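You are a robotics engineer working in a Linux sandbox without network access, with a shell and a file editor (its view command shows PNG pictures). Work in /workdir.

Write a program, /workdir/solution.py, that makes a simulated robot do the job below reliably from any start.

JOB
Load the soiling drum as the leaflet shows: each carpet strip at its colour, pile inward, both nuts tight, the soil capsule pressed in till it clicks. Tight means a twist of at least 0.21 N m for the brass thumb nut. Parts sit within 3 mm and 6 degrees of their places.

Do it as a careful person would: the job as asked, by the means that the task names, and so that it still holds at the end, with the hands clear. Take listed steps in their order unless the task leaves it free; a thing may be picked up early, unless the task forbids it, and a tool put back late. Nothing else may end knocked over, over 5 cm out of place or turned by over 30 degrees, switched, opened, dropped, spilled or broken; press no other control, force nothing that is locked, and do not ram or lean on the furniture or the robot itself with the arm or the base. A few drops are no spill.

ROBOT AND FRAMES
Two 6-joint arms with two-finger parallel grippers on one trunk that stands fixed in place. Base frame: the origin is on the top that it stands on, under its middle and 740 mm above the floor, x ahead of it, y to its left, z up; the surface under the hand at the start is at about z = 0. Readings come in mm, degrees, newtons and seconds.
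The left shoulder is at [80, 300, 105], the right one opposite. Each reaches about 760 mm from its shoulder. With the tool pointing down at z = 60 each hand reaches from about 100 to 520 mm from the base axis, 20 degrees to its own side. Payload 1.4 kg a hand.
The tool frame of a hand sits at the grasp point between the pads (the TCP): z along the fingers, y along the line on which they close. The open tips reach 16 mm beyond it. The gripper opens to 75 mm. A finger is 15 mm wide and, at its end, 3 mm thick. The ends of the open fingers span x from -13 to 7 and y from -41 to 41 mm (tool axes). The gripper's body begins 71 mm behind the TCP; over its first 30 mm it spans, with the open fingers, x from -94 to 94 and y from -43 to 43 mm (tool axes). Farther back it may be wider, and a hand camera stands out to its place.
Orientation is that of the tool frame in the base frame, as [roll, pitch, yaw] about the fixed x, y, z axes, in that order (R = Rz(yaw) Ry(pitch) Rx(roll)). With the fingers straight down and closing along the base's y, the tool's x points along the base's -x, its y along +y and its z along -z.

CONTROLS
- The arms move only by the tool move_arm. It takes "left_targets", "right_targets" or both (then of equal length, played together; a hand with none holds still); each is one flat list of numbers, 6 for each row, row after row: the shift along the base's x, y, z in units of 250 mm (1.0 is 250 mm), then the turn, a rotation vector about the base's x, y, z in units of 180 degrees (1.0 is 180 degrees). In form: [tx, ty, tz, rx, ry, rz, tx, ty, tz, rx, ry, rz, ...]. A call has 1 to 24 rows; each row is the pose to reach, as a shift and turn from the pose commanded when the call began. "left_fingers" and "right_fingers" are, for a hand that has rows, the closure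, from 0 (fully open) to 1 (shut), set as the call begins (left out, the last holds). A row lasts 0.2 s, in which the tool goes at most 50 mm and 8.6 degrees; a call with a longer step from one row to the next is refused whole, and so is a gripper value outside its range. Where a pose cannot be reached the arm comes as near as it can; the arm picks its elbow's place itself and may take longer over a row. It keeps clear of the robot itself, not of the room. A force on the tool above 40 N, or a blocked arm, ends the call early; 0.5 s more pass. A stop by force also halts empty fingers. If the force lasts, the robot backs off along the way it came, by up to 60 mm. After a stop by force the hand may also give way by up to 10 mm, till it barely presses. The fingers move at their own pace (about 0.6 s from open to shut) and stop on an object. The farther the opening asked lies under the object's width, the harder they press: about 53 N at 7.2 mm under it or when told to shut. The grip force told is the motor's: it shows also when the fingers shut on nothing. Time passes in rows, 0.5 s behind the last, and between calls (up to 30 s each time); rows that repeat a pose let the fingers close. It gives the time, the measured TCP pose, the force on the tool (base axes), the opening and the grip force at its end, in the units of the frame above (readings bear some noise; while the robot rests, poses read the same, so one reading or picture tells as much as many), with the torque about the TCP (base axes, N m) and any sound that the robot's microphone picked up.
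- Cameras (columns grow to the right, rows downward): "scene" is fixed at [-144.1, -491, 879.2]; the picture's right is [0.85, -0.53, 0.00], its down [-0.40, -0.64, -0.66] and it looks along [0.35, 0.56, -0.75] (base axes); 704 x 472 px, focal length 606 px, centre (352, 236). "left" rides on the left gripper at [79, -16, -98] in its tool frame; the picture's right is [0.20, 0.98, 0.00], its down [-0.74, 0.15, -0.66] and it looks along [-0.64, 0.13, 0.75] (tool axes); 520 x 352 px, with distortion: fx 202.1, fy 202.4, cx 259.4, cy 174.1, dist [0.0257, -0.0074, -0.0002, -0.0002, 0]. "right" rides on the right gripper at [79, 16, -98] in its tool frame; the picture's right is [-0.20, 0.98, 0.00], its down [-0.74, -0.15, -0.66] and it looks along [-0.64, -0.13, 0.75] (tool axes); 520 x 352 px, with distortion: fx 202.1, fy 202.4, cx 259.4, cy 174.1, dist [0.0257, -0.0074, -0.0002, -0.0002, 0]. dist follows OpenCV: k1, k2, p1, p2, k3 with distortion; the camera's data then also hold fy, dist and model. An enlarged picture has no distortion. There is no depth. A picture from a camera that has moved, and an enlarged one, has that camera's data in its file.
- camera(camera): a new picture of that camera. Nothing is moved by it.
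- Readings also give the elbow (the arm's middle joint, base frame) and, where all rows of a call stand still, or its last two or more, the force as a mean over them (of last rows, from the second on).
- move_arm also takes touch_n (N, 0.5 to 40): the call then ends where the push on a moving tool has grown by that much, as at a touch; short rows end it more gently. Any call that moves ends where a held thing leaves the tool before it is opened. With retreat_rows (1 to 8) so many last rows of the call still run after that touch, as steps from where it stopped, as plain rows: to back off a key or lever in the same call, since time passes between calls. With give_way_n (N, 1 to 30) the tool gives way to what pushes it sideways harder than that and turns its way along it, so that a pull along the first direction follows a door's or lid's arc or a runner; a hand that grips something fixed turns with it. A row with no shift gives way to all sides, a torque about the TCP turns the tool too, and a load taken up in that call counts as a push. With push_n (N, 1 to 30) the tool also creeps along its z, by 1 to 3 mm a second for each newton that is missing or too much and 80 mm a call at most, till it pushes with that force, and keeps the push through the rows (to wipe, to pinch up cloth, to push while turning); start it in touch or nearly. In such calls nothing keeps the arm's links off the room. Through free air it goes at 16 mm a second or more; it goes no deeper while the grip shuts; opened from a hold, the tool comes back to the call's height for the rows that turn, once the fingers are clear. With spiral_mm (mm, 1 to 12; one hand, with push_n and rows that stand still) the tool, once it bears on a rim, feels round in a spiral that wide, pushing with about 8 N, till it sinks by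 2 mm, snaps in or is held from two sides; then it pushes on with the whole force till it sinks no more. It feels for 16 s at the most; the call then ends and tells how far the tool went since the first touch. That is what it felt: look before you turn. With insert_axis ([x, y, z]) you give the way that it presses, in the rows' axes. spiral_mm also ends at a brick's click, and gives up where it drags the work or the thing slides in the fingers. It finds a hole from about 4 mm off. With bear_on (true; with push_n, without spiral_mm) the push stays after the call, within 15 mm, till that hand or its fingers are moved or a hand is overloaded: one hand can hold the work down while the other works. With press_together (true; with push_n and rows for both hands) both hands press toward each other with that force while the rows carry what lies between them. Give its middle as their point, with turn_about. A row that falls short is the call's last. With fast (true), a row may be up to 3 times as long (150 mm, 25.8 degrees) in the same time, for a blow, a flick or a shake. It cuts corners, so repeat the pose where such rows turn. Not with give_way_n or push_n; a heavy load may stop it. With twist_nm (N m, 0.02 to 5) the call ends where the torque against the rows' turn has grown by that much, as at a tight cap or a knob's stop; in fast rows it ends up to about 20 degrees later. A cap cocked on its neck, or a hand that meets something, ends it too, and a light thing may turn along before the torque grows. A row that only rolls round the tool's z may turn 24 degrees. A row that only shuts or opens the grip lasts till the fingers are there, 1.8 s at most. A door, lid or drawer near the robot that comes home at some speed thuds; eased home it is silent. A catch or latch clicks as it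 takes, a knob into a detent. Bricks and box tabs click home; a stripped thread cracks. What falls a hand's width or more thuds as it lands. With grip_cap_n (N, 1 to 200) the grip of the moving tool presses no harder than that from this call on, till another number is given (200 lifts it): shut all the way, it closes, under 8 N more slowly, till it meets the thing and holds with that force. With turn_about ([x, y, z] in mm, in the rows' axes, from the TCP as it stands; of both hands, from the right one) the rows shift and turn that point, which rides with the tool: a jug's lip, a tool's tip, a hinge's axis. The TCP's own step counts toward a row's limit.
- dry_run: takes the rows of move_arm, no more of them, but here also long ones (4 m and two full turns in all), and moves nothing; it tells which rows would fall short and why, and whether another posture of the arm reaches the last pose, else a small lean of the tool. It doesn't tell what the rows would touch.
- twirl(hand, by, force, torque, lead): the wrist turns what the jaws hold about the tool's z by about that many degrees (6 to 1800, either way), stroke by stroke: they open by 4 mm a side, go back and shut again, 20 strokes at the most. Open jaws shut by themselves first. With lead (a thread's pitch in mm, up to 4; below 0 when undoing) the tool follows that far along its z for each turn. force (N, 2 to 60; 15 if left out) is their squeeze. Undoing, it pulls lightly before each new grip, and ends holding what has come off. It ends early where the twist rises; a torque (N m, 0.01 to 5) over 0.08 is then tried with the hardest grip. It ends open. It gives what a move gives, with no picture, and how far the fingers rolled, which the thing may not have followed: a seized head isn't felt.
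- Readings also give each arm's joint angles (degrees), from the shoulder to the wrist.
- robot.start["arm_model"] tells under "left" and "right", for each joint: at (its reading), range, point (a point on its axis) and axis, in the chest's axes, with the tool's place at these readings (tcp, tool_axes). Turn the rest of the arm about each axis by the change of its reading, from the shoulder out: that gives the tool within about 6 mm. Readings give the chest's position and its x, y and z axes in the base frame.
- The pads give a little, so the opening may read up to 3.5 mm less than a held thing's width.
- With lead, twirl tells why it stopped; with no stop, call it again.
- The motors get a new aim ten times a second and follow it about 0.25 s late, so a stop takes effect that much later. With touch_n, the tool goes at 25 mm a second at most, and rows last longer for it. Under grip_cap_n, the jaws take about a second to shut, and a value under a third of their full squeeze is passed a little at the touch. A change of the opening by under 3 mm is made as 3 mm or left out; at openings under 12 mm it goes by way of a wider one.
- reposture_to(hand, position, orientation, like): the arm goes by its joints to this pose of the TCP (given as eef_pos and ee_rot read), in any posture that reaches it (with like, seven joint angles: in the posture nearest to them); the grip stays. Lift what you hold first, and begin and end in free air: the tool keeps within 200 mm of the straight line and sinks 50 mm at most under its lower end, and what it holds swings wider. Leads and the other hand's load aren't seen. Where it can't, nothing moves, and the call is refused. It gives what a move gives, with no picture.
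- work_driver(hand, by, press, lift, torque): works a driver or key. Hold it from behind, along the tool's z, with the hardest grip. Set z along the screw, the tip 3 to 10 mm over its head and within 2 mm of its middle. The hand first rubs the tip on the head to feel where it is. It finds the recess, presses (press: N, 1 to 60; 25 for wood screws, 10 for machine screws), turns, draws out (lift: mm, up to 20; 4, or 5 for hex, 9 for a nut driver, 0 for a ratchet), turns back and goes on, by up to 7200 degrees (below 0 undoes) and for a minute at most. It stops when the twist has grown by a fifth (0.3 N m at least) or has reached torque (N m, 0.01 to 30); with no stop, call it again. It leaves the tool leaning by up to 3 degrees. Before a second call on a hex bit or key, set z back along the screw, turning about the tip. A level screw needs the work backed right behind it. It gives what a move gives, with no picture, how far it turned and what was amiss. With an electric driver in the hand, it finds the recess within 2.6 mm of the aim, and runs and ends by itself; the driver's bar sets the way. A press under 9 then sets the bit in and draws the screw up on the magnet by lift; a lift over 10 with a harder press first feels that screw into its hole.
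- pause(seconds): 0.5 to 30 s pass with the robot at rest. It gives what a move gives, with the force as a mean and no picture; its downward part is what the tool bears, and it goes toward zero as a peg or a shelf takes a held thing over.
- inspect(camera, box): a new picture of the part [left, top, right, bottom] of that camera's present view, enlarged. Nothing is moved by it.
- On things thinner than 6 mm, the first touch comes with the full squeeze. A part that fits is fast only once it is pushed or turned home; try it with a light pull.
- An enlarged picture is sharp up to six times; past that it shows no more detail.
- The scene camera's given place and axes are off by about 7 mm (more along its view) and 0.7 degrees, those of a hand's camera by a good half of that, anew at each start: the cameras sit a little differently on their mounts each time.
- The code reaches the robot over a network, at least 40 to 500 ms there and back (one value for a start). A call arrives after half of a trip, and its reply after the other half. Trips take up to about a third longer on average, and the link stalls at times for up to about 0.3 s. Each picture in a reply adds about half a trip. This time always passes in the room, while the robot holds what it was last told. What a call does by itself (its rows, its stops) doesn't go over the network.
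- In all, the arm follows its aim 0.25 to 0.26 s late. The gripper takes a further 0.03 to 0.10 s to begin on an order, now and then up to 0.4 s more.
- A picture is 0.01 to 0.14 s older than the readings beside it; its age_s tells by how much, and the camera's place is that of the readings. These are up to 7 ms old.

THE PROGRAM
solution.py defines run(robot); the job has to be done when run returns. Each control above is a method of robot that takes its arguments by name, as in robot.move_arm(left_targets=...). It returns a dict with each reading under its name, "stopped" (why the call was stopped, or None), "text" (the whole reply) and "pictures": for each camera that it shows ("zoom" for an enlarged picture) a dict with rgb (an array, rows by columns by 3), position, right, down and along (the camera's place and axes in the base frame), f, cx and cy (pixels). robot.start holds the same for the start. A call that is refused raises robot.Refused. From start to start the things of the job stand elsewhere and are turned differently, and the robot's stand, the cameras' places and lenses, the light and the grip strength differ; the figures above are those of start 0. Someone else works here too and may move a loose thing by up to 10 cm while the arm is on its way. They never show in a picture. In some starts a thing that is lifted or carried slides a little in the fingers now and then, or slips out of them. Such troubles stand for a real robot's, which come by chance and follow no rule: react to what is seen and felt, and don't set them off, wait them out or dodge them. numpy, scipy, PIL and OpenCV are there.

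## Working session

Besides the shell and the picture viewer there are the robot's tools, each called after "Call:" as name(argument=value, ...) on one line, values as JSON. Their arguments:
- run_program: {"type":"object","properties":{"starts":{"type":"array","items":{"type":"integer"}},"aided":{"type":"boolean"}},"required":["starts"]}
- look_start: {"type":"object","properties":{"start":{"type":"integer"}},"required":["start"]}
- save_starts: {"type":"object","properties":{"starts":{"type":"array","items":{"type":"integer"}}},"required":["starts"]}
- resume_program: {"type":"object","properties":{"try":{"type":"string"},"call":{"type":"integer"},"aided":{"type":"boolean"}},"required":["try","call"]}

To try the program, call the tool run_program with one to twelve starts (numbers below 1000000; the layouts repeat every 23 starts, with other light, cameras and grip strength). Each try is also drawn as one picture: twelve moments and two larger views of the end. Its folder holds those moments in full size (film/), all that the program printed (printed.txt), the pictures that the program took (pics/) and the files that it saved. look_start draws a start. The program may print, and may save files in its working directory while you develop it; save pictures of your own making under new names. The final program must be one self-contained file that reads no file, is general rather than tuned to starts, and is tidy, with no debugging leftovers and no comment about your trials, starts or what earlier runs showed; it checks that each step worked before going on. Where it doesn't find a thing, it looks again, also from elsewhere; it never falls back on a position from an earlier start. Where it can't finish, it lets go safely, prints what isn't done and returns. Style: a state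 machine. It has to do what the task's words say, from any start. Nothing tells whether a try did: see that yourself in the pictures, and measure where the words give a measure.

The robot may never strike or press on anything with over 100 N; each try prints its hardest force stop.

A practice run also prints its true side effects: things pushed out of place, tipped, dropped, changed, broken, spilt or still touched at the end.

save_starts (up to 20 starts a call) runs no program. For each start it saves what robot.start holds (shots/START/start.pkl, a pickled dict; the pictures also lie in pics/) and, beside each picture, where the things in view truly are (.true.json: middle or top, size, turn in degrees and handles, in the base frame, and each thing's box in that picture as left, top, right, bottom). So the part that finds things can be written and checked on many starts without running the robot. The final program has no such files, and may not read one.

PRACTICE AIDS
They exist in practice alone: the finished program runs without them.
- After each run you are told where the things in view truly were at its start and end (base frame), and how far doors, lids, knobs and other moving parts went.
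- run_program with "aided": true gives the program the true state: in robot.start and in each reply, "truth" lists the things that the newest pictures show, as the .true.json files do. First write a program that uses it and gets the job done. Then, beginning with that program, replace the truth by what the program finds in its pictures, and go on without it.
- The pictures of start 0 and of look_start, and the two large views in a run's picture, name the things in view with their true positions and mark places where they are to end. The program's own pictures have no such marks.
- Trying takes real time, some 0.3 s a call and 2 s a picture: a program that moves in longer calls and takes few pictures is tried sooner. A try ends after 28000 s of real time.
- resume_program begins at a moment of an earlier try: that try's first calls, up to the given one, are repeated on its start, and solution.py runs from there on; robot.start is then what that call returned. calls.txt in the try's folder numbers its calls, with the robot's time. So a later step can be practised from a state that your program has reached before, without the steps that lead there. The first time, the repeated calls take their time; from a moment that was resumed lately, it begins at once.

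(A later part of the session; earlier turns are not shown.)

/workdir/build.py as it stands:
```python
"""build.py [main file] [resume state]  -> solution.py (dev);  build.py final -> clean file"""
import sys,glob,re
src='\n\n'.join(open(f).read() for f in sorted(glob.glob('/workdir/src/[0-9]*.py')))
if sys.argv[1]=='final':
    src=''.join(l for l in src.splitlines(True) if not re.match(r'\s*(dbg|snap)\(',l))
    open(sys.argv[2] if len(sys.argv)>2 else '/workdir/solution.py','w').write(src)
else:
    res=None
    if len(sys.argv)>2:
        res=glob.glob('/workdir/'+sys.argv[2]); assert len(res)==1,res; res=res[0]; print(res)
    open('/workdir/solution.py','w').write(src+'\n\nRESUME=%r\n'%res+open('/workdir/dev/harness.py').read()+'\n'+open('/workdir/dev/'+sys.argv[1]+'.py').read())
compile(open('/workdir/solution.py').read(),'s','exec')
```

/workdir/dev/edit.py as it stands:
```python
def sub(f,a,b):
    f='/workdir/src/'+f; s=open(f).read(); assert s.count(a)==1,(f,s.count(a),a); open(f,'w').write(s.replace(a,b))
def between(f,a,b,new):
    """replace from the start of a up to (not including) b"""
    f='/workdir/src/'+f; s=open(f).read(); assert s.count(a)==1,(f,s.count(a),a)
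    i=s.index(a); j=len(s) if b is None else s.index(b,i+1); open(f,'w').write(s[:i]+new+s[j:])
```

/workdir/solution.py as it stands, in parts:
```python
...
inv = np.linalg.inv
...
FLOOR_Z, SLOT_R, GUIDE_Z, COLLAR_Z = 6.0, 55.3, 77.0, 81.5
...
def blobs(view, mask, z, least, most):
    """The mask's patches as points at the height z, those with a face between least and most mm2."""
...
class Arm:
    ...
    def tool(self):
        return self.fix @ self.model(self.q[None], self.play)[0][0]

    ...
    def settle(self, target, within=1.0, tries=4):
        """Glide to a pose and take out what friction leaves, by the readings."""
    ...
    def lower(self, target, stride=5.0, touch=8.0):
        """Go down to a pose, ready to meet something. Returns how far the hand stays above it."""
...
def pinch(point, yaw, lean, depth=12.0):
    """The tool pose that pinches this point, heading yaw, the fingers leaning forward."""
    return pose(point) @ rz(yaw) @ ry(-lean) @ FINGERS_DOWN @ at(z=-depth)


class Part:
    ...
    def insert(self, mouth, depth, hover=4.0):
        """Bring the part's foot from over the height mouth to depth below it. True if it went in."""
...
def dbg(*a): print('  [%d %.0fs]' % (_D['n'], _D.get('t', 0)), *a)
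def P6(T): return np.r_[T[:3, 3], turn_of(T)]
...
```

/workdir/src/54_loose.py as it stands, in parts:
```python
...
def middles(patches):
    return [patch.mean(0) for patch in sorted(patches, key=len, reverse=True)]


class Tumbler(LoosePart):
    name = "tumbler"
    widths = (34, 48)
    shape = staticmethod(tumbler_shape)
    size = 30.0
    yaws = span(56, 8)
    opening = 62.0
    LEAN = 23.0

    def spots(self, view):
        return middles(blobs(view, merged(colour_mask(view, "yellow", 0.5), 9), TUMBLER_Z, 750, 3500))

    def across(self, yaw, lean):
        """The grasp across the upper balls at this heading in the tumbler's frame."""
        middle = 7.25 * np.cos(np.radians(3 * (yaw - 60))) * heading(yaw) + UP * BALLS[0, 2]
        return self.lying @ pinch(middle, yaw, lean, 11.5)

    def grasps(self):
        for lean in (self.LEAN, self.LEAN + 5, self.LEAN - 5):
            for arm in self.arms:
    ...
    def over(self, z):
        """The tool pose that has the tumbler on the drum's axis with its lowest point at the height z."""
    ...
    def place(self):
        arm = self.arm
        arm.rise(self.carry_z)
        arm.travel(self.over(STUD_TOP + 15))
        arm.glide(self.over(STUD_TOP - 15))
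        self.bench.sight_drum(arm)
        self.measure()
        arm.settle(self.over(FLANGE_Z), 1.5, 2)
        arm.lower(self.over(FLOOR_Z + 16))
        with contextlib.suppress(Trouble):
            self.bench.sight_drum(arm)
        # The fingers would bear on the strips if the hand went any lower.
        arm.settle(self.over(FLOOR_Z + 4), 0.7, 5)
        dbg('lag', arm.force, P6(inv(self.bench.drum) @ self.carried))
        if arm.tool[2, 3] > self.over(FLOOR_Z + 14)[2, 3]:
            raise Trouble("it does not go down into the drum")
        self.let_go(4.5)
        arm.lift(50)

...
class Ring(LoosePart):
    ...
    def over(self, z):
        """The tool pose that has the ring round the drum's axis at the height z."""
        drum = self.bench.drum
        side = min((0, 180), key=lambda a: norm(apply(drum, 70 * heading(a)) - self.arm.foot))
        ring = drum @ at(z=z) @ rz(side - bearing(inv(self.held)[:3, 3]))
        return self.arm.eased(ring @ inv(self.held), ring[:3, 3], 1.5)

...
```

```bash
cd /workdir && cat src/56_fasten.py src/30_things.py
```

```text
class Nut(LoosePart):
    widths = (23, 30)
    shape = staticmethod(nut_shape)
    size = 20.0
    opening = 46.0
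    SEAT_Z = LID_Z + 8
    SWING, KNURL_PLAY = 110.0, 25.0
    RUNNING_GRIP, SNUG, TIGHT = 15.0, 0.1, 0.3

    def __init__(self, bench, first=None):
        super().__init__(bench, bench.left)
        self.name = "thumb nut %d" % (2 if first else 1)
        self.way = -1 if first else 1
        self.first = first
        self.stud = bench.drum @ at(0, self.way * STUD_R)
        self.foot_z = None

    def spots(self, view):
        """Yellow patches, then pale ones, as the brass may glare."""
        masks = [merged(colour_mask(view, "yellow", saturation), 3) for saturation in (0.4, 0.2)]
        return [spot for mask in masks for spot in middles(blobs(view, mask, NUT_HEIGHT / 2, 300, 1300))]

    def grasps(self):
        middle = apply(self.lying, UP * (KNURL_Z + NUT_HEIGHT) / 2)
        for lean, roll in grid((8, 0, 16, 24, 32, 40), (0, 30, -30, 60, -60, 90, -90)):
            yield self.bench.left, pinch(middle, self.bench.left.azimuth(middle) + roll, lean, 8)

    def rough_grasps(self):
        middle = apply(self.lying, UP * (KNURL_Z + NUT_HEIGHT) / 2)
        for lean, yaw in grid((0, 12, 24), range(0, 360, 15)):
            for arm in (self.bench.right, self.bench.left):
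                yield arm, pinch(middle, yaw, lean, 8)

    def sight_stud(self):
        self.bench.sight_drum(self.arm)
        stud = self.bench.drum @ at(0, self.way * STUD_R)
        view = self.arm.look(apply(stud, grid((-15, 15), (-15, 15), (LID_Z, STUD_TOP + 10))))
        start = search(view, stud_tip_shape, around(stud, 0.5, 4, 4), 0.5)
        fit = Fit([(view, stud_tip_shape)], start, (2, 2, 0.01, 0.01, 0.01, 0.01), (1, 0.6, 0.4), contrast=5)
        dbg('stud', P6(inv(stud) @ fit.T)[:2], round(fit.share, 2))
        self.stud = fit.T if fit.share > 0.5 else stud

    def measure(self):
        """See how the nut sits in the fingers."""
        guess = self.carried
        view = self.arm.look(apply(guess, grid((-22, 22), (-22, 22), (0, 25))))
        start = search(view, nut_shape, self.slid(6, 8), 1.0)
        fit = Fit([(view, nut_shape)], guess, (2, 2, 2, 3, 3, 0.1), (1.5, 1, 0.5), start, 5)
        dbg('held', P6(inv(guess) @ fit.T), round(fit.share, 2), fit.doubt(), self.arm.width)
        if fit.share < 0.4:
            raise Trouble("it is not seen in the hand")
        self.held = inv(self.arm.tool) @ fit.T

    def over(self, z):
        """The tool pose that has the nut's foot at the height z on the stud's axis."""
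        foot = apply(self.stud, UP * z)
        yaw = self.arm.azimuth(foot) - 30 * self.way
        nut = pose(foot) @ rz(yaw - bearing(-inv(self.held)[:3, 0]))
        return self.arm.eased(nut @ inv(self.held), foot, 1.0)

    def place(self):
        arm = self.arm
        arm.rise(self.carry_z)
        arm.travel(self.over(STUD_TOP + 28))
        self.sight_stud()
        self.measure()
        self.insert(STUD_TOP, 10)
        self.measure()
        dbg('now', P6(inv(self.stud) @ self.carried))
        if self.carried[2, 3] > STUD_TOP - 4 or norm(gap(self.stud, self.carried)[:2]) > 5:
            raise Trouble("it does not go onto its stud")
        arm.lower(self.over(self.SEAT_Z + 5), 3)
        self.let_go(10)

    def grip_pose(self, roll, rise=0.0):
        """The fingers round the knurl, turned by roll from straight ahead, and as upright as the wrist allows."""
        middle = apply(self.stud, UP * (self.SEAT_Z + 15 + rise))
        return self.arm.eased(pinch(middle, self.arm.azimuth(middle), 0, 8), middle, 1.5) @ rz(-roll)

    def check(self):
        arm = self.arm = self.bench.left
        self.bench.take_over(arm)
        arm.rise()
        arm.travel(self.grip_pose(-30 * self.way, 38))
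        arm.grip(self.opening)
        self.bench.sight_drum(arm)
        guess = self.bench.drum @ at(0, self.way * STUD_R, self.SEAT_Z + 4)
        view = arm.look(apply(guess, grid((-25, 25), (-25, 25), (-5, 35))))
        start = search(view, nut_shape, around(guess, 1, 3, 3, 10), 1.0)
        fit = Fit([(view, nut_shape)], guess, (1.5, 1.5, 10, 2, 2, 0.1), (1.5, 1, 0.7), start, 5)
        dbg('nut', P6(inv(guess) @ fit.T) + (0, 0, 106, 0, 0, 0), round(fit.share, 2))
        if fit.share < 0.4 or norm(gap(guess, fit.T)[:2]) > 4:
            return False
        self.stud, self.foot_z = at(*fit.T[:2, 3], self.stud[2, 3]), fit.T[2, 3]
        return True

    def take_hold(self, force):
        """Open, turn back as far as the wrist goes, and shut round the knurl."""
        arm = self.arm
        target = self.grip_pose(self.SWING)
        if arm.tool[2, 3] > target[2, 3] + 15:
            arm.settle(self.grip_pose(-30 * self.way), 2, 2)
        arm.grip(37)
        arm.roll((bearing(-arm.tool[:3, 0]) - bearing(-target[:3, 0]) - 30) % 360 - 330)
        arm.settle(target, 1.2, 2)
        dbg('hold', gap(target, arm.tool), tilt_of(arm.tool))
        if not self.widths[0] < arm.grip(0, force) < self.widths[1]:
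            raise Trouble("the grip missed")

    def run_down(self):
        """Spin the nut with a light grip till it is snug."""
        for stroke in range(12):
            self.take_hold(self.RUNNING_GRIP)
            if stroke < 2:
                self.arm.shift(-UP * 3)
            turned = self.arm.roll(2 * self.SWING, twist_nm=self.SNUG)
            dbg('stroke', turned, P6(inv(self.stud) @ self.arm.tool)[:3], self.bench.reply['left_torque'])
            if self.bench.reply["stopped"]:
                break

    def tighten(self, stops):
        """Twist the nut with a hard grip till it has stood the full twist so many times in a row."""
        arm, count = self.arm, 0
        for _ in range(10):
            self.take_hold(200.0)
            turned = arm.roll(66, 3, twist_nm=self.TIGHT)
            dbg('tighten', self.name, turned, self.bench.reply['left_torque'], (self.bench.reply['stopped'] or '')[:50])
            count = count + 1 if "torque" in (self.bench.reply["stopped"] or "") else 0
            if count >= stops and turned < self.KNURL_PLAY:
                break
        else:
            raise Trouble("it does not get tight")
        arm.grip(self.opening)
        arm.lift(30)
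        if not self.check() or self.foot_z > self.SEAT_Z + 4:
            raise Trouble("it is not down on the lid")

    def secure(self):
        """The second nut presses the seal and may slacken the first, so that one is tried again."""
        self.run_down()
        self.tighten(2)
        self.bench.landmarks[self.way] = at(0, self.way * STUD_R, self.SEAT_Z), nut_shape
        if self.first:
            if not self.first.check():
                raise Trouble("the first nut is not on its stud")
            self.first.tighten(1)


class Capsule(LoosePart):
    name = "soil capsule"
    widths = (21, 29)
    stands_alone = False
    carry_z = 215.0
    shape = staticmethod(head_shape)
    size = 22.0
    level = HOLDER_Z
    opening = 46.0
    MOUTH_Z = LID_Z + 34
    HOME_Z = MOUTH_Z + HEAD_HEIGHT
    MOST_FORCE = 28.0

    def __init__(self, bench):
        super().__init__(bench, bench.left)
        self.bore = None
        self.top = None

    def spots(self, view):
        return middles(blobs(view, colour_mask(view, "green", 0.4, 25), HOLDER_Z - HEAD_HEIGHT / 2, 300, 1300))

    def grasps(self):
        middle = apply(self.lying, -UP * HEAD_HEIGHT / 2)
        for lean, roll in grid((14, 22, 30), (0, 30, -30, 60, -60)):
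            yield self.arm, pinch(middle, self.arm.azimuth(middle) + roll, lean, 10)

    def pick(self):
        super().pick()
        self.arm.lift(40)

    def measure(self):
        """See how the capsule sits in the fingers."""
        guess = self.carried
        view = self.arm.look(apply(guess, grid((-25, 25), (-25, 25), (8, -68))))
        start = search(view, capsule_shape, self.slid(6, 12), 1.0)
        fit = Fit([(view, capsule_shape)], guess, (2, 2, 2, 3, 3, 0.1), (1.5, 1, 0.5), start, 5)
        dbg('held', P6(inv(guess) @ fit.T), round(fit.share, 2), fit.doubt(), self.arm.width)
        if fit.share < 0.4:
            raise Trouble("it is not seen in the hand")
        self.held = inv(self.arm.tool) @ fit.T

    def over(self, z):
        """The tool pose that has the capsule's foot at the height z on the bore's axis."""
        foot = apply(self.bore, UP * z)
        capsule = pose(foot + UP * CAPSULE_LENGTH) @ rz(self.arm.azimuth(foot) - bearing(-inv(self.held)[:3, 0]))
        return self.arm.eased(capsule @ inv(self.held), foot, 1.0)

    def sight_bore(self):
        self.bench.sight_drum(self.arm)
        lid = self.bench.drum @ at(z=LID_Z)
        view = self.arm.look(apply(lid, grid((-30, 30), (-30, 30), (0, 40))))
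        fit = Fit([(view, knob_shape)], lid, (1.5, 1.5, 0.05, 0.1, 0.1, 0.1), (2, 1, 0.5))
        dbg('bore', P6(inv(lid) @ fit.T), fit.share)
        self.bore = (fit.T if fit.share > 0.4 else lid) @ at(z=-LID_Z)

    def place(self):
        arm = self.arm
        self.bore = self.bench.drum
        arm.rise(self.carry_z)
        arm.travel(self.over(self.MOUTH_Z + 18))
        self.sight_bore()
        self.measure()
        if not self.insert(self.MOUTH_Z, 13):
            raise Trouble("it does not enter the bore")
        arm.lower(self.over(self.MOUTH_Z - 21), 3, 6)
        dbg('in', P6(inv(self.bore) @ self.carried), arm.force)
        self.let_go(16)
        arm.lift(30)

    def sight_head(self):
        """See where the capsule's top is. True if it stands in the bore."""
        guess = self.bore @ at(z=self.HOME_Z + 14)
        view = self.arm.look(apply(guess, grid((-25, 25), (-25, 25), (-40, 22))))
        start = search(view, head_shape, around(guess, 1, 3, 3, 18), 1.0)
        fit = Fit([(view, head_shape)], guess, (2, 2, 20, 3, 3, 0.1), (1.5, 1, 0.8), start, 5)
        dbg('capsule', P6(inv(self.bore) @ fit.T), round(fit.share, 2))
        if fit.share < 0.35 or norm(gap(guess, fit.T)[:2]) > 6:
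            return False
        self.top = fit.T[:3, 3]
        return True

    def edge_at(self, point):
        """The tool pose that has the lowest edge of the leaning fingertips at this point."""
        return self.arm.eased(pinch(point, self.arm.azimuth(point), 0, FINGERTIP) @ at(-5.5), point, 2.0)

    def check(self):
        arm = self.arm
        self.bore = self.bench.drum if self.bore is None else self.bore
        arm.rise(200)
        arm.travel(self.edge_at(apply(self.bore, UP * (self.HOME_Z + 42))))
        arm.grip(self.opening)
        self.bench.sight_drum(arm)
        return self.sight_head()

    def secure(self):
        """Press on the middle of the head with the shut fingers till it clicks. Pressed aside, it would jam."""
        arm = self.arm
        arm.grip(0, 20.0)
        for within in (1.5, 0.8):
            arm.settle(self.edge_at(self.top + UP * 4), within, 3)
            self.sight_head()
        arm.glide(self.edge_at(self.top - UP * 4), 4)
        pushed = 0
        while not self.bench.reply.get("heard") and arm.force[2] < self.MOST_FORCE and pushed < 80:
            pushed += 5
            if not arm.push(-UP * 5):
                break
            dbg(apply(inv(self.bore) @ arm.tool, (5.5, 0, FINGERTIP)), arm.force, tilt_of(arm.tool))
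        clicked = self.bench.reply.get("heard")
        arm.push(UP * (pushed + 10))
        if not self.check() or self.top[2] > self.HOME_Z + (3 if clicked else 1.5):
            raise Trouble("it is not pressed home")
# ---------------------------------------------------------------- the parts' shapes

FLANGE_Z, FLANGE_R, MARK_R = 78.0, 98.0, 85.6
FLOOR_Z, SLOT_R, GUIDE_Z, COLLAR_Z = 6.0, 55.3, 77.0, 81.5
STUD_R, STUD_TOP = 86.5, 122.0
STRIP_LENGTH, RACK_Z = 86.0, 91.0
TUMBLER_Z, CORE_R, BALL_R = 19.3, 16.0, 9.1
BALLS = np.array([UP * TUMBLER_Z + 14.5 * heading(60 * k) + UP * 10.25 * (-1) ** k for k in range(6)])
RING_INNER, RING_OUTER, RING_HEIGHT = 69.5, 79.0, 16.0
LID_R, LID_TOP, KNOB_R, KNOB_TOP = 97.8, 8.5, 18.0, 33.2
LID_Z = FLANGE_Z + RING_HEIGHT
NUT_R, KNURL_Z, NUT_HEIGHT = 13.7, 7.8, 20.0
HEAD_R, HEAD_HEIGHT, SHANK_R, CAPSULE_LENGTH, HOLDER_Z = 13.15, 20.0, 8.9, 60.0, 64.0
RACK = {colour: [at(x, y, RACK_Z) for x in (46, 0, -46)] for colour, y in (("cream", 90), ("red", 0))}


def finger_shape(opening):
    def shape(eye):
        parts = []
        for way in (-1, 1):
            def point(thickness, z):
                return 6, way * (opening / 2 + thickness), z
            parts += [line(point(3.4, 12), point(7.1, -9), (0, -way, 0), DARK, 14),
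                      line(point(8.5, -14), point(12.6, -24), (0, -way, 0), DARK, 8),
                      line(point(1.5, 15.6), point(2.1, 15.6), -UP, DARK, 4)]
        return np.vstack(parts)
    return shape


def drum_outline():
    """The flange's rim and its six marks. The drum's x axis points at a cream mark."""
    parts = [circle(FLANGE_R, FLANGE_Z, ANY, 72)]
    for k in range(6):
        colour = RED if k % 2 else YELLOW
        for way in (-1, 1):
            sides = [line((5 * way, -14.5, 0), (5 * way, 14.5, 0), (-way, 0, 0), colour, 10),
                     line((-3, 17 * way, 0), (3, 17 * way, 0), (0, -way, 0), colour, 4)]
            parts.append(placed(rz(60 * k) @ at(MARK_R, 0, FLANGE_Z), np.vstack(sides)))
    return np.vstack(parts)


DRUM_OUTLINE = drum_outline()


def drum_shape(eye):
    return DRUM_OUTLINE


def ringed_drum_shape(eye):
    """The drum, less what the seal ring hides."""
    points = DRUM_OUTLINE[:, :3]
    shares = np.linspace(0, RING_HEIGHT, 5)[:, None, None] / (eye[2] - FLANGE_Z)
    return DRUM_OUTLINE[norm((points + shares * (eye - points))[..., :2], axis=-1).min(0) > RING_OUTER + 2]


def stud_shape(eye):
    stud = cylinder(eye, 3.0, FLANGE_Z + 6, STUD_TOP - 1, ANY, 8, sides=10)
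    return stud[stud[:, 2] > FLANGE_Z + 6]


def stud_tip_shape(eye):
    """What stands out of the lid."""
    stud = cylinder(eye, 2.9, LID_Z + LID_TOP, STUD_TOP - 1.1, ANY, 16, sides=8)
    return np.vstack([stud[stud[:, 2] > LID_Z + LID_TOP], circle(1.95, STUD_TOP, ANY, 12)])


def studs_shape(eye):
    return np.vstack([placed(at(0, y), stud_shape(eye - (0, y, 0))) for y in (-STUD_R, STUD_R)])


def strip_edge_shape(eye):
    """A strip seen edge on. Its origin is the middle of the backing's top, x points the way the pile faces."""
    near = np.sign(eye[1])
    parts = [line((-1, 25 * near, -STRIP_LENGTH), (1, 25 * near, -STRIP_LENGTH), UP, WARM, 10),
             line((3, 19 * near, 3 - STRIP_LENGTH), (7, 19 * near, 3 - STRIP_LENGTH), UP, WARM, 3),
             line((3, -19.5 * near, -2.5), (7, -19.5 * near, -2.5), -UP, WARM, 4),
             line((-1.5, 23 * near, 0), (-1.5, 9 * near, 0), (1, 0, 0), WARM, 5)]
    for x in (-1.5, 1.5):
        parts.append(line((x, 25 * near, 1 - STRIP_LENGTH), (x, 25 * near, -3), (-x, 0, 0), WARM, 14))
    if eye[0] > 0:
        parts.append(line((-1, -25 * near, 0), (1, -25 * near, 0), -UP, WARM, 6))
    else:
        parts += [line((-1.5, 22 * near, -STRIP_LENGTH), (-1.5, -22 * near, -STRIP_LENGTH), (1, 0, 0), WARM, 8),
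                  line((9, 19 * near, 6 - STRIP_LENGTH), (9, 19 * near, -6), (-1, 0, 0), WARM, 8)]
    return np.vstack(parts)


def strip_top_shape(eye):
    parts = []
    for way in (-1, 1):
        parts.append(line((-1, 25 * way, 0), (1, 25 * way, 0), (0, -way, 0), WARM, 4))
    z = 0 if eye[0] > 0 else FLANGE_Z - FLOOR_Z - STRIP_LENGTH
    return np.vstack(parts + [line((-1.5, -20, z), (-1.5, 20, z), (1, 0, 0), WARM, 10)])


def strip_face_shape(eye):
    """The upper part of a strip, seen from before or behind."""
    far = -1.5 * np.sign(eye[0])
    parts = [line((far, -23, 0), (far, 23, 0), (-far, 0, 0), WARM, 12)]
    for way in (-1, 1):
        x = far if eye[1] * way > 25 else -far
        parts.append(line((x, 25 * way, -2), (x, 25 * way, -30), (0, -way, 0), TAN, 8))
    return np.vstack(parts)


def pile_colour(view, T):
    """The colour of the pile of the strip at T, or None."""
    red, green, blue = np.median(view.read(view.project(apply(T, grid((3, 5, 7), span(16, 2), (-2,))))), 0)
    if red < 1.25 * blue:
        return None
    return "red" if red - green > 1.8 * (green - blue) else "cream"


def rack_outline():
    """The six strips' backings and the red piles. The rack's x axis points the way the piles face."""
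    parts = []
    for colour, places in RACK.items():
        for T in places:
            edges = [line((-1.5, -22, 0), (-1.5, 22, 0), -UP, ANY, 6)]
            for way in (-1, 1):
                edges.append(line((0, 25 * way, -3), (0, 25 * way, -36), (0, -way, 0), TAN, 4))
                if colour == "red":
                    edges.append(line((5, 20 * way, -5), (5, 20 * way, -30), (0, -way, 0), RED, 2))
            parts.append(placed(T, np.vstack(edges)))
    return np.vstack(parts)


RACK_OUTLINE = rack_outline()


def rack_shape(eye):
    return RACK_OUTLINE


def tumbler_shape(eye):
    """The tumbler's balls. It stands on three; its x axis points at one of the upper ones."""
    parts = []
    for middle in BALLS:
        rim = ball(eye, middle, BALL_R, YELLOW, 20)
        rays = unit(rim[:, :3] - eye)
        for other, radius in [(UP * TUMBLER_Z, CORE_R)] + [(b, BALL_R - 0.1) for b in BALLS]:
            covered = norm(np.cross(rays, other - eye), axis=1) < radius
            if radius == CORE_R:
                covered &= norm(rim[:, :3] - eye, axis=1) > norm(other - eye) - 14
            rim, rays = rim[~covered], rays[~covered]
        parts.append(rim)
    return np.vstack(parts)


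def ring_rim_shape(eye):
    return cylinder(eye, RING_OUTER, 0.3, RING_HEIGHT - 1, RED, 60)


def ring_shape(eye):
    return np.vstack([ring_rim_shape(eye), cylinder(eye, RING_INNER, 0.3, RING_HEIGHT - 1, RED, 60, hollow=True)])


def knob_shape(eye):
    return cylinder(eye, KNOB_R, LID_TOP, KNOB_TOP, DARK, 36, sides=6)


HOLE_OUTLINE = np.vstack([circle(6.2, LID_TOP, ANY, 20), circle(3.9, LID_TOP, ANY, 12)])


def holes_shape(eye):
    """The rims of the lid's holes, which lie on its y axis."""
    return np.vstack([placed(at(0, y), HOLE_OUTLINE) for y in (-STUD_R, STUD_R)])


def near_hole_shape(eye):
    return placed(at(0, np.copysign(STUD_R, eye[1])), HOLE_OUTLINE)


def lid_body_shape(eye):
    return np.vstack([knob_shape(eye), circle(LID_R, 1.3, ANY, 60), circle(LID_R, LID_TOP, ANY, 60)])


def lid_shape(eye):
    return np.vstack([lid_body_shape(eye), holes_shape(eye)])


def nut_shape(eye):
    bore = circle(3.3, NUT_HEIGHT - 0.9, ANY, 16)
    return np.vstack([cylinder(eye, NUT_R, KNURL_Z, NUT_HEIGHT - 0.2, YELLOW, 60), bore, circle(4.2, NUT_HEIGHT, ANY, 16)])


def head_shape(eye):
    """The capsule's green head. The origin is the middle of its top."""
    return cylinder(eye, HEAD_R, 1.4 - HEAD_HEIGHT, -0.8, GREEN, 48, sides=3)


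def capsule_shape(eye):
    shank = cylinder(eye, SHANK_R, 1.5 - CAPSULE_LENGTH, -HEAD_HEIGHT, ANY, 24, sides=10)
    return np.vstack([head_shape(eye), shank[shank[:, 2] < -32]])


# ---------------------------------------------------------------- finding things by colour

HUES = {"red": (-22, 11), "orange": (8, 29), "yellow": (29, 68), "green": (85, 170)}


def colour_mask(view, name, saturation=0.42, value=45):
    hsv = cv2.cvtColor(cv2.GaussianBlur(view.image, (0, 0), 0.8), cv2.COLOR_RGB2HSV)
    low, high = HUES[name]
    return ((hsv[..., 0] - low) % 360 < high - low) & (hsv[..., 1] > saturation) & (hsv[..., 2] > value)


def dark_mask(view):
    grey = cv2.GaussianBlur(view.image, (0, 0), 0.8).max(-1)
    return grey < 0.55 * np.median(grey[:len(grey) // 2])


def merged(mask, pixels):
    return cv2.morphologyEx(mask.astype(np.uint8), cv2.MORPH_CLOSE, np.ones((pixels, pixels), np.uint8))


def blobs(view, mask, z, least, most):
    """The mask's patches as points at the height z, those with a face between least and most mm2."""
    count, labels, stats, middles = cv2.connectedComponentsWithStats(mask.astype(np.uint8))
    found = []
    for i in range(1, count):
        middle = view.on_level(middles[i], z)[0]
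        face = stats[i, cv2.CC_STAT_AREA] / view.scale(middle) ** 2
        if least < face < most and stats[i, cv2.CC_STAT_AREA] > 8 and on_bench(middle):
            found.append(view.on_level(np.argwhere(labels == i)[:, ::-1], z))
    return found


def is_bare(view, point, radius):
    """Whether the view shows nothing but the plain top round this point."""
    pixels = view.project(point + np.vstack([spokes(36) * r for r in np.arange(2, radius, 4)]))
    detail = cv2.GaussianBlur(view.image, (0, 0), 1.5) - cv2.GaussianBlur(view.image, (0, 0), 5)
    return view.inside(pixels).all() and np.abs(view.read(pixels, detail)).max() < 9


def on_bench(point):
    """Whether a point lies in the part of the top that the arms can work on."""
    return -40 < point[0] < 600 and min(norm(point[:2] - (60, 300)), norm(point[:2] - (60, -300))) < 600


def find_drum(view):
    """Each red patch may be a mark; the drum is where rim and marks then fit."""
    fits = []
    for patch in blobs(view, colour_mask(view, "red"), FLANGE_Z, 90, 600):
        middle = patch.mean(0)
        across = bearing(np.linalg.eigh(np.cov(patch[:, :2].T))[1][:, 0])
        for yaw in (across, across + 180):
            poses = [pose(view.eye + (middle - view.eye) * (1 + further)) @ rz(yaw + turn)
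                     @ pose(turn=(roll, pitch, 0)) @ at(MARK_R, 0, -FLANGE_Z)
                     for further, turn, roll, pitch in grid(span(0.18, 0.03), span(12, 3), span(3, 3), span(6, 3))]
            start = search(view, drum_shape, poses, 4.0)
            fits.append(Fit([(view, drum_shape)], start, (20, 20, 20, 3, 3, 5), (6, 4, 3, 1.5, 1)))
    fits = [fit for fit in fits if fit.share > 0.5 and fit.hits > 100 and tilt_of(fit.T) < 10]
    return max(fits, key=lambda fit: fit.hits).T if fits else None


def find_rack(view):
    """The largest red patch is the row of red strips."""
    patches = blobs(view, colour_mask(view, "red", value=25), RACK_Z - 20, 700, 9000)
    if not patches:
        return None
    middle = max(patches, key=len).mean(0)
    coarse = search(view, rack_shape, around(at(*middle[:2]), 5, 55, 55, 0, span(178, 5)), 5)
    fine = search(view, rack_shape, around(coarse, 2, 10, 6, 8, span(4, 2)), 2)
    fit = Fit([(view, rack_shape)], fine, (10, 10, 5, 1, 1, 3), (4, 3, 2))
    dbg('rack', P6(coarse), P6(fit.T), fit.hits, fit.share)
    return fit.T if fit.share > 0.55 and fit.hits > 50 else None
```

```bash
cd /workdir && python3 - <<'E'
import sys
sys.path.insert(0,'dev')
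from edit import *
sub('54_loose.py','''    LEAN = 23.0

    def spots(self, view):
        return middles(blobs(view, merged''','''    LEAN = 23.0
    LOWEST_HAND_Z = 51.0

    def spots(self, view):
        return middles(blobs(view, merged''')
sub('54_loose.py','pinch(middle, yaw, lean, 11.5)','pinch(middle, yaw, lean, 12.5)')
sub('54_loose.py','''        # The fingers would bear on the strips if the hand went any lower.
        arm.settle(self.over(FLOOR_Z + 4), 0.7, 5)
''','''        # The fingers would bear on the strips if the hand went any lower.
        drop = max(2.5, self.LOWEST_HAND_Z - self.over(FLOOR_Z)[2, 3])
        arm.settle(self.over(FLOOR_Z + drop), 0.7, 5)
''')
sub('54_loose.py',"dbg('lag', arm.force, P6(inv(self.bench.drum) @ self.carried))\n        if arm.tool[2, 3] > self.over(FLOOR_Z + 14)","dbg('lag', arm.force, P6(inv(self.bench.drum) @ self.carried), drop, arm.tool[2, 3])\n        if arm.tool[2, 3] > self.over(FLOOR_Z + 14)")
E
python3 build.py all && python3 -m pyflakes solution.py | head
```

```text
python3.13: No module named pyflakes
```

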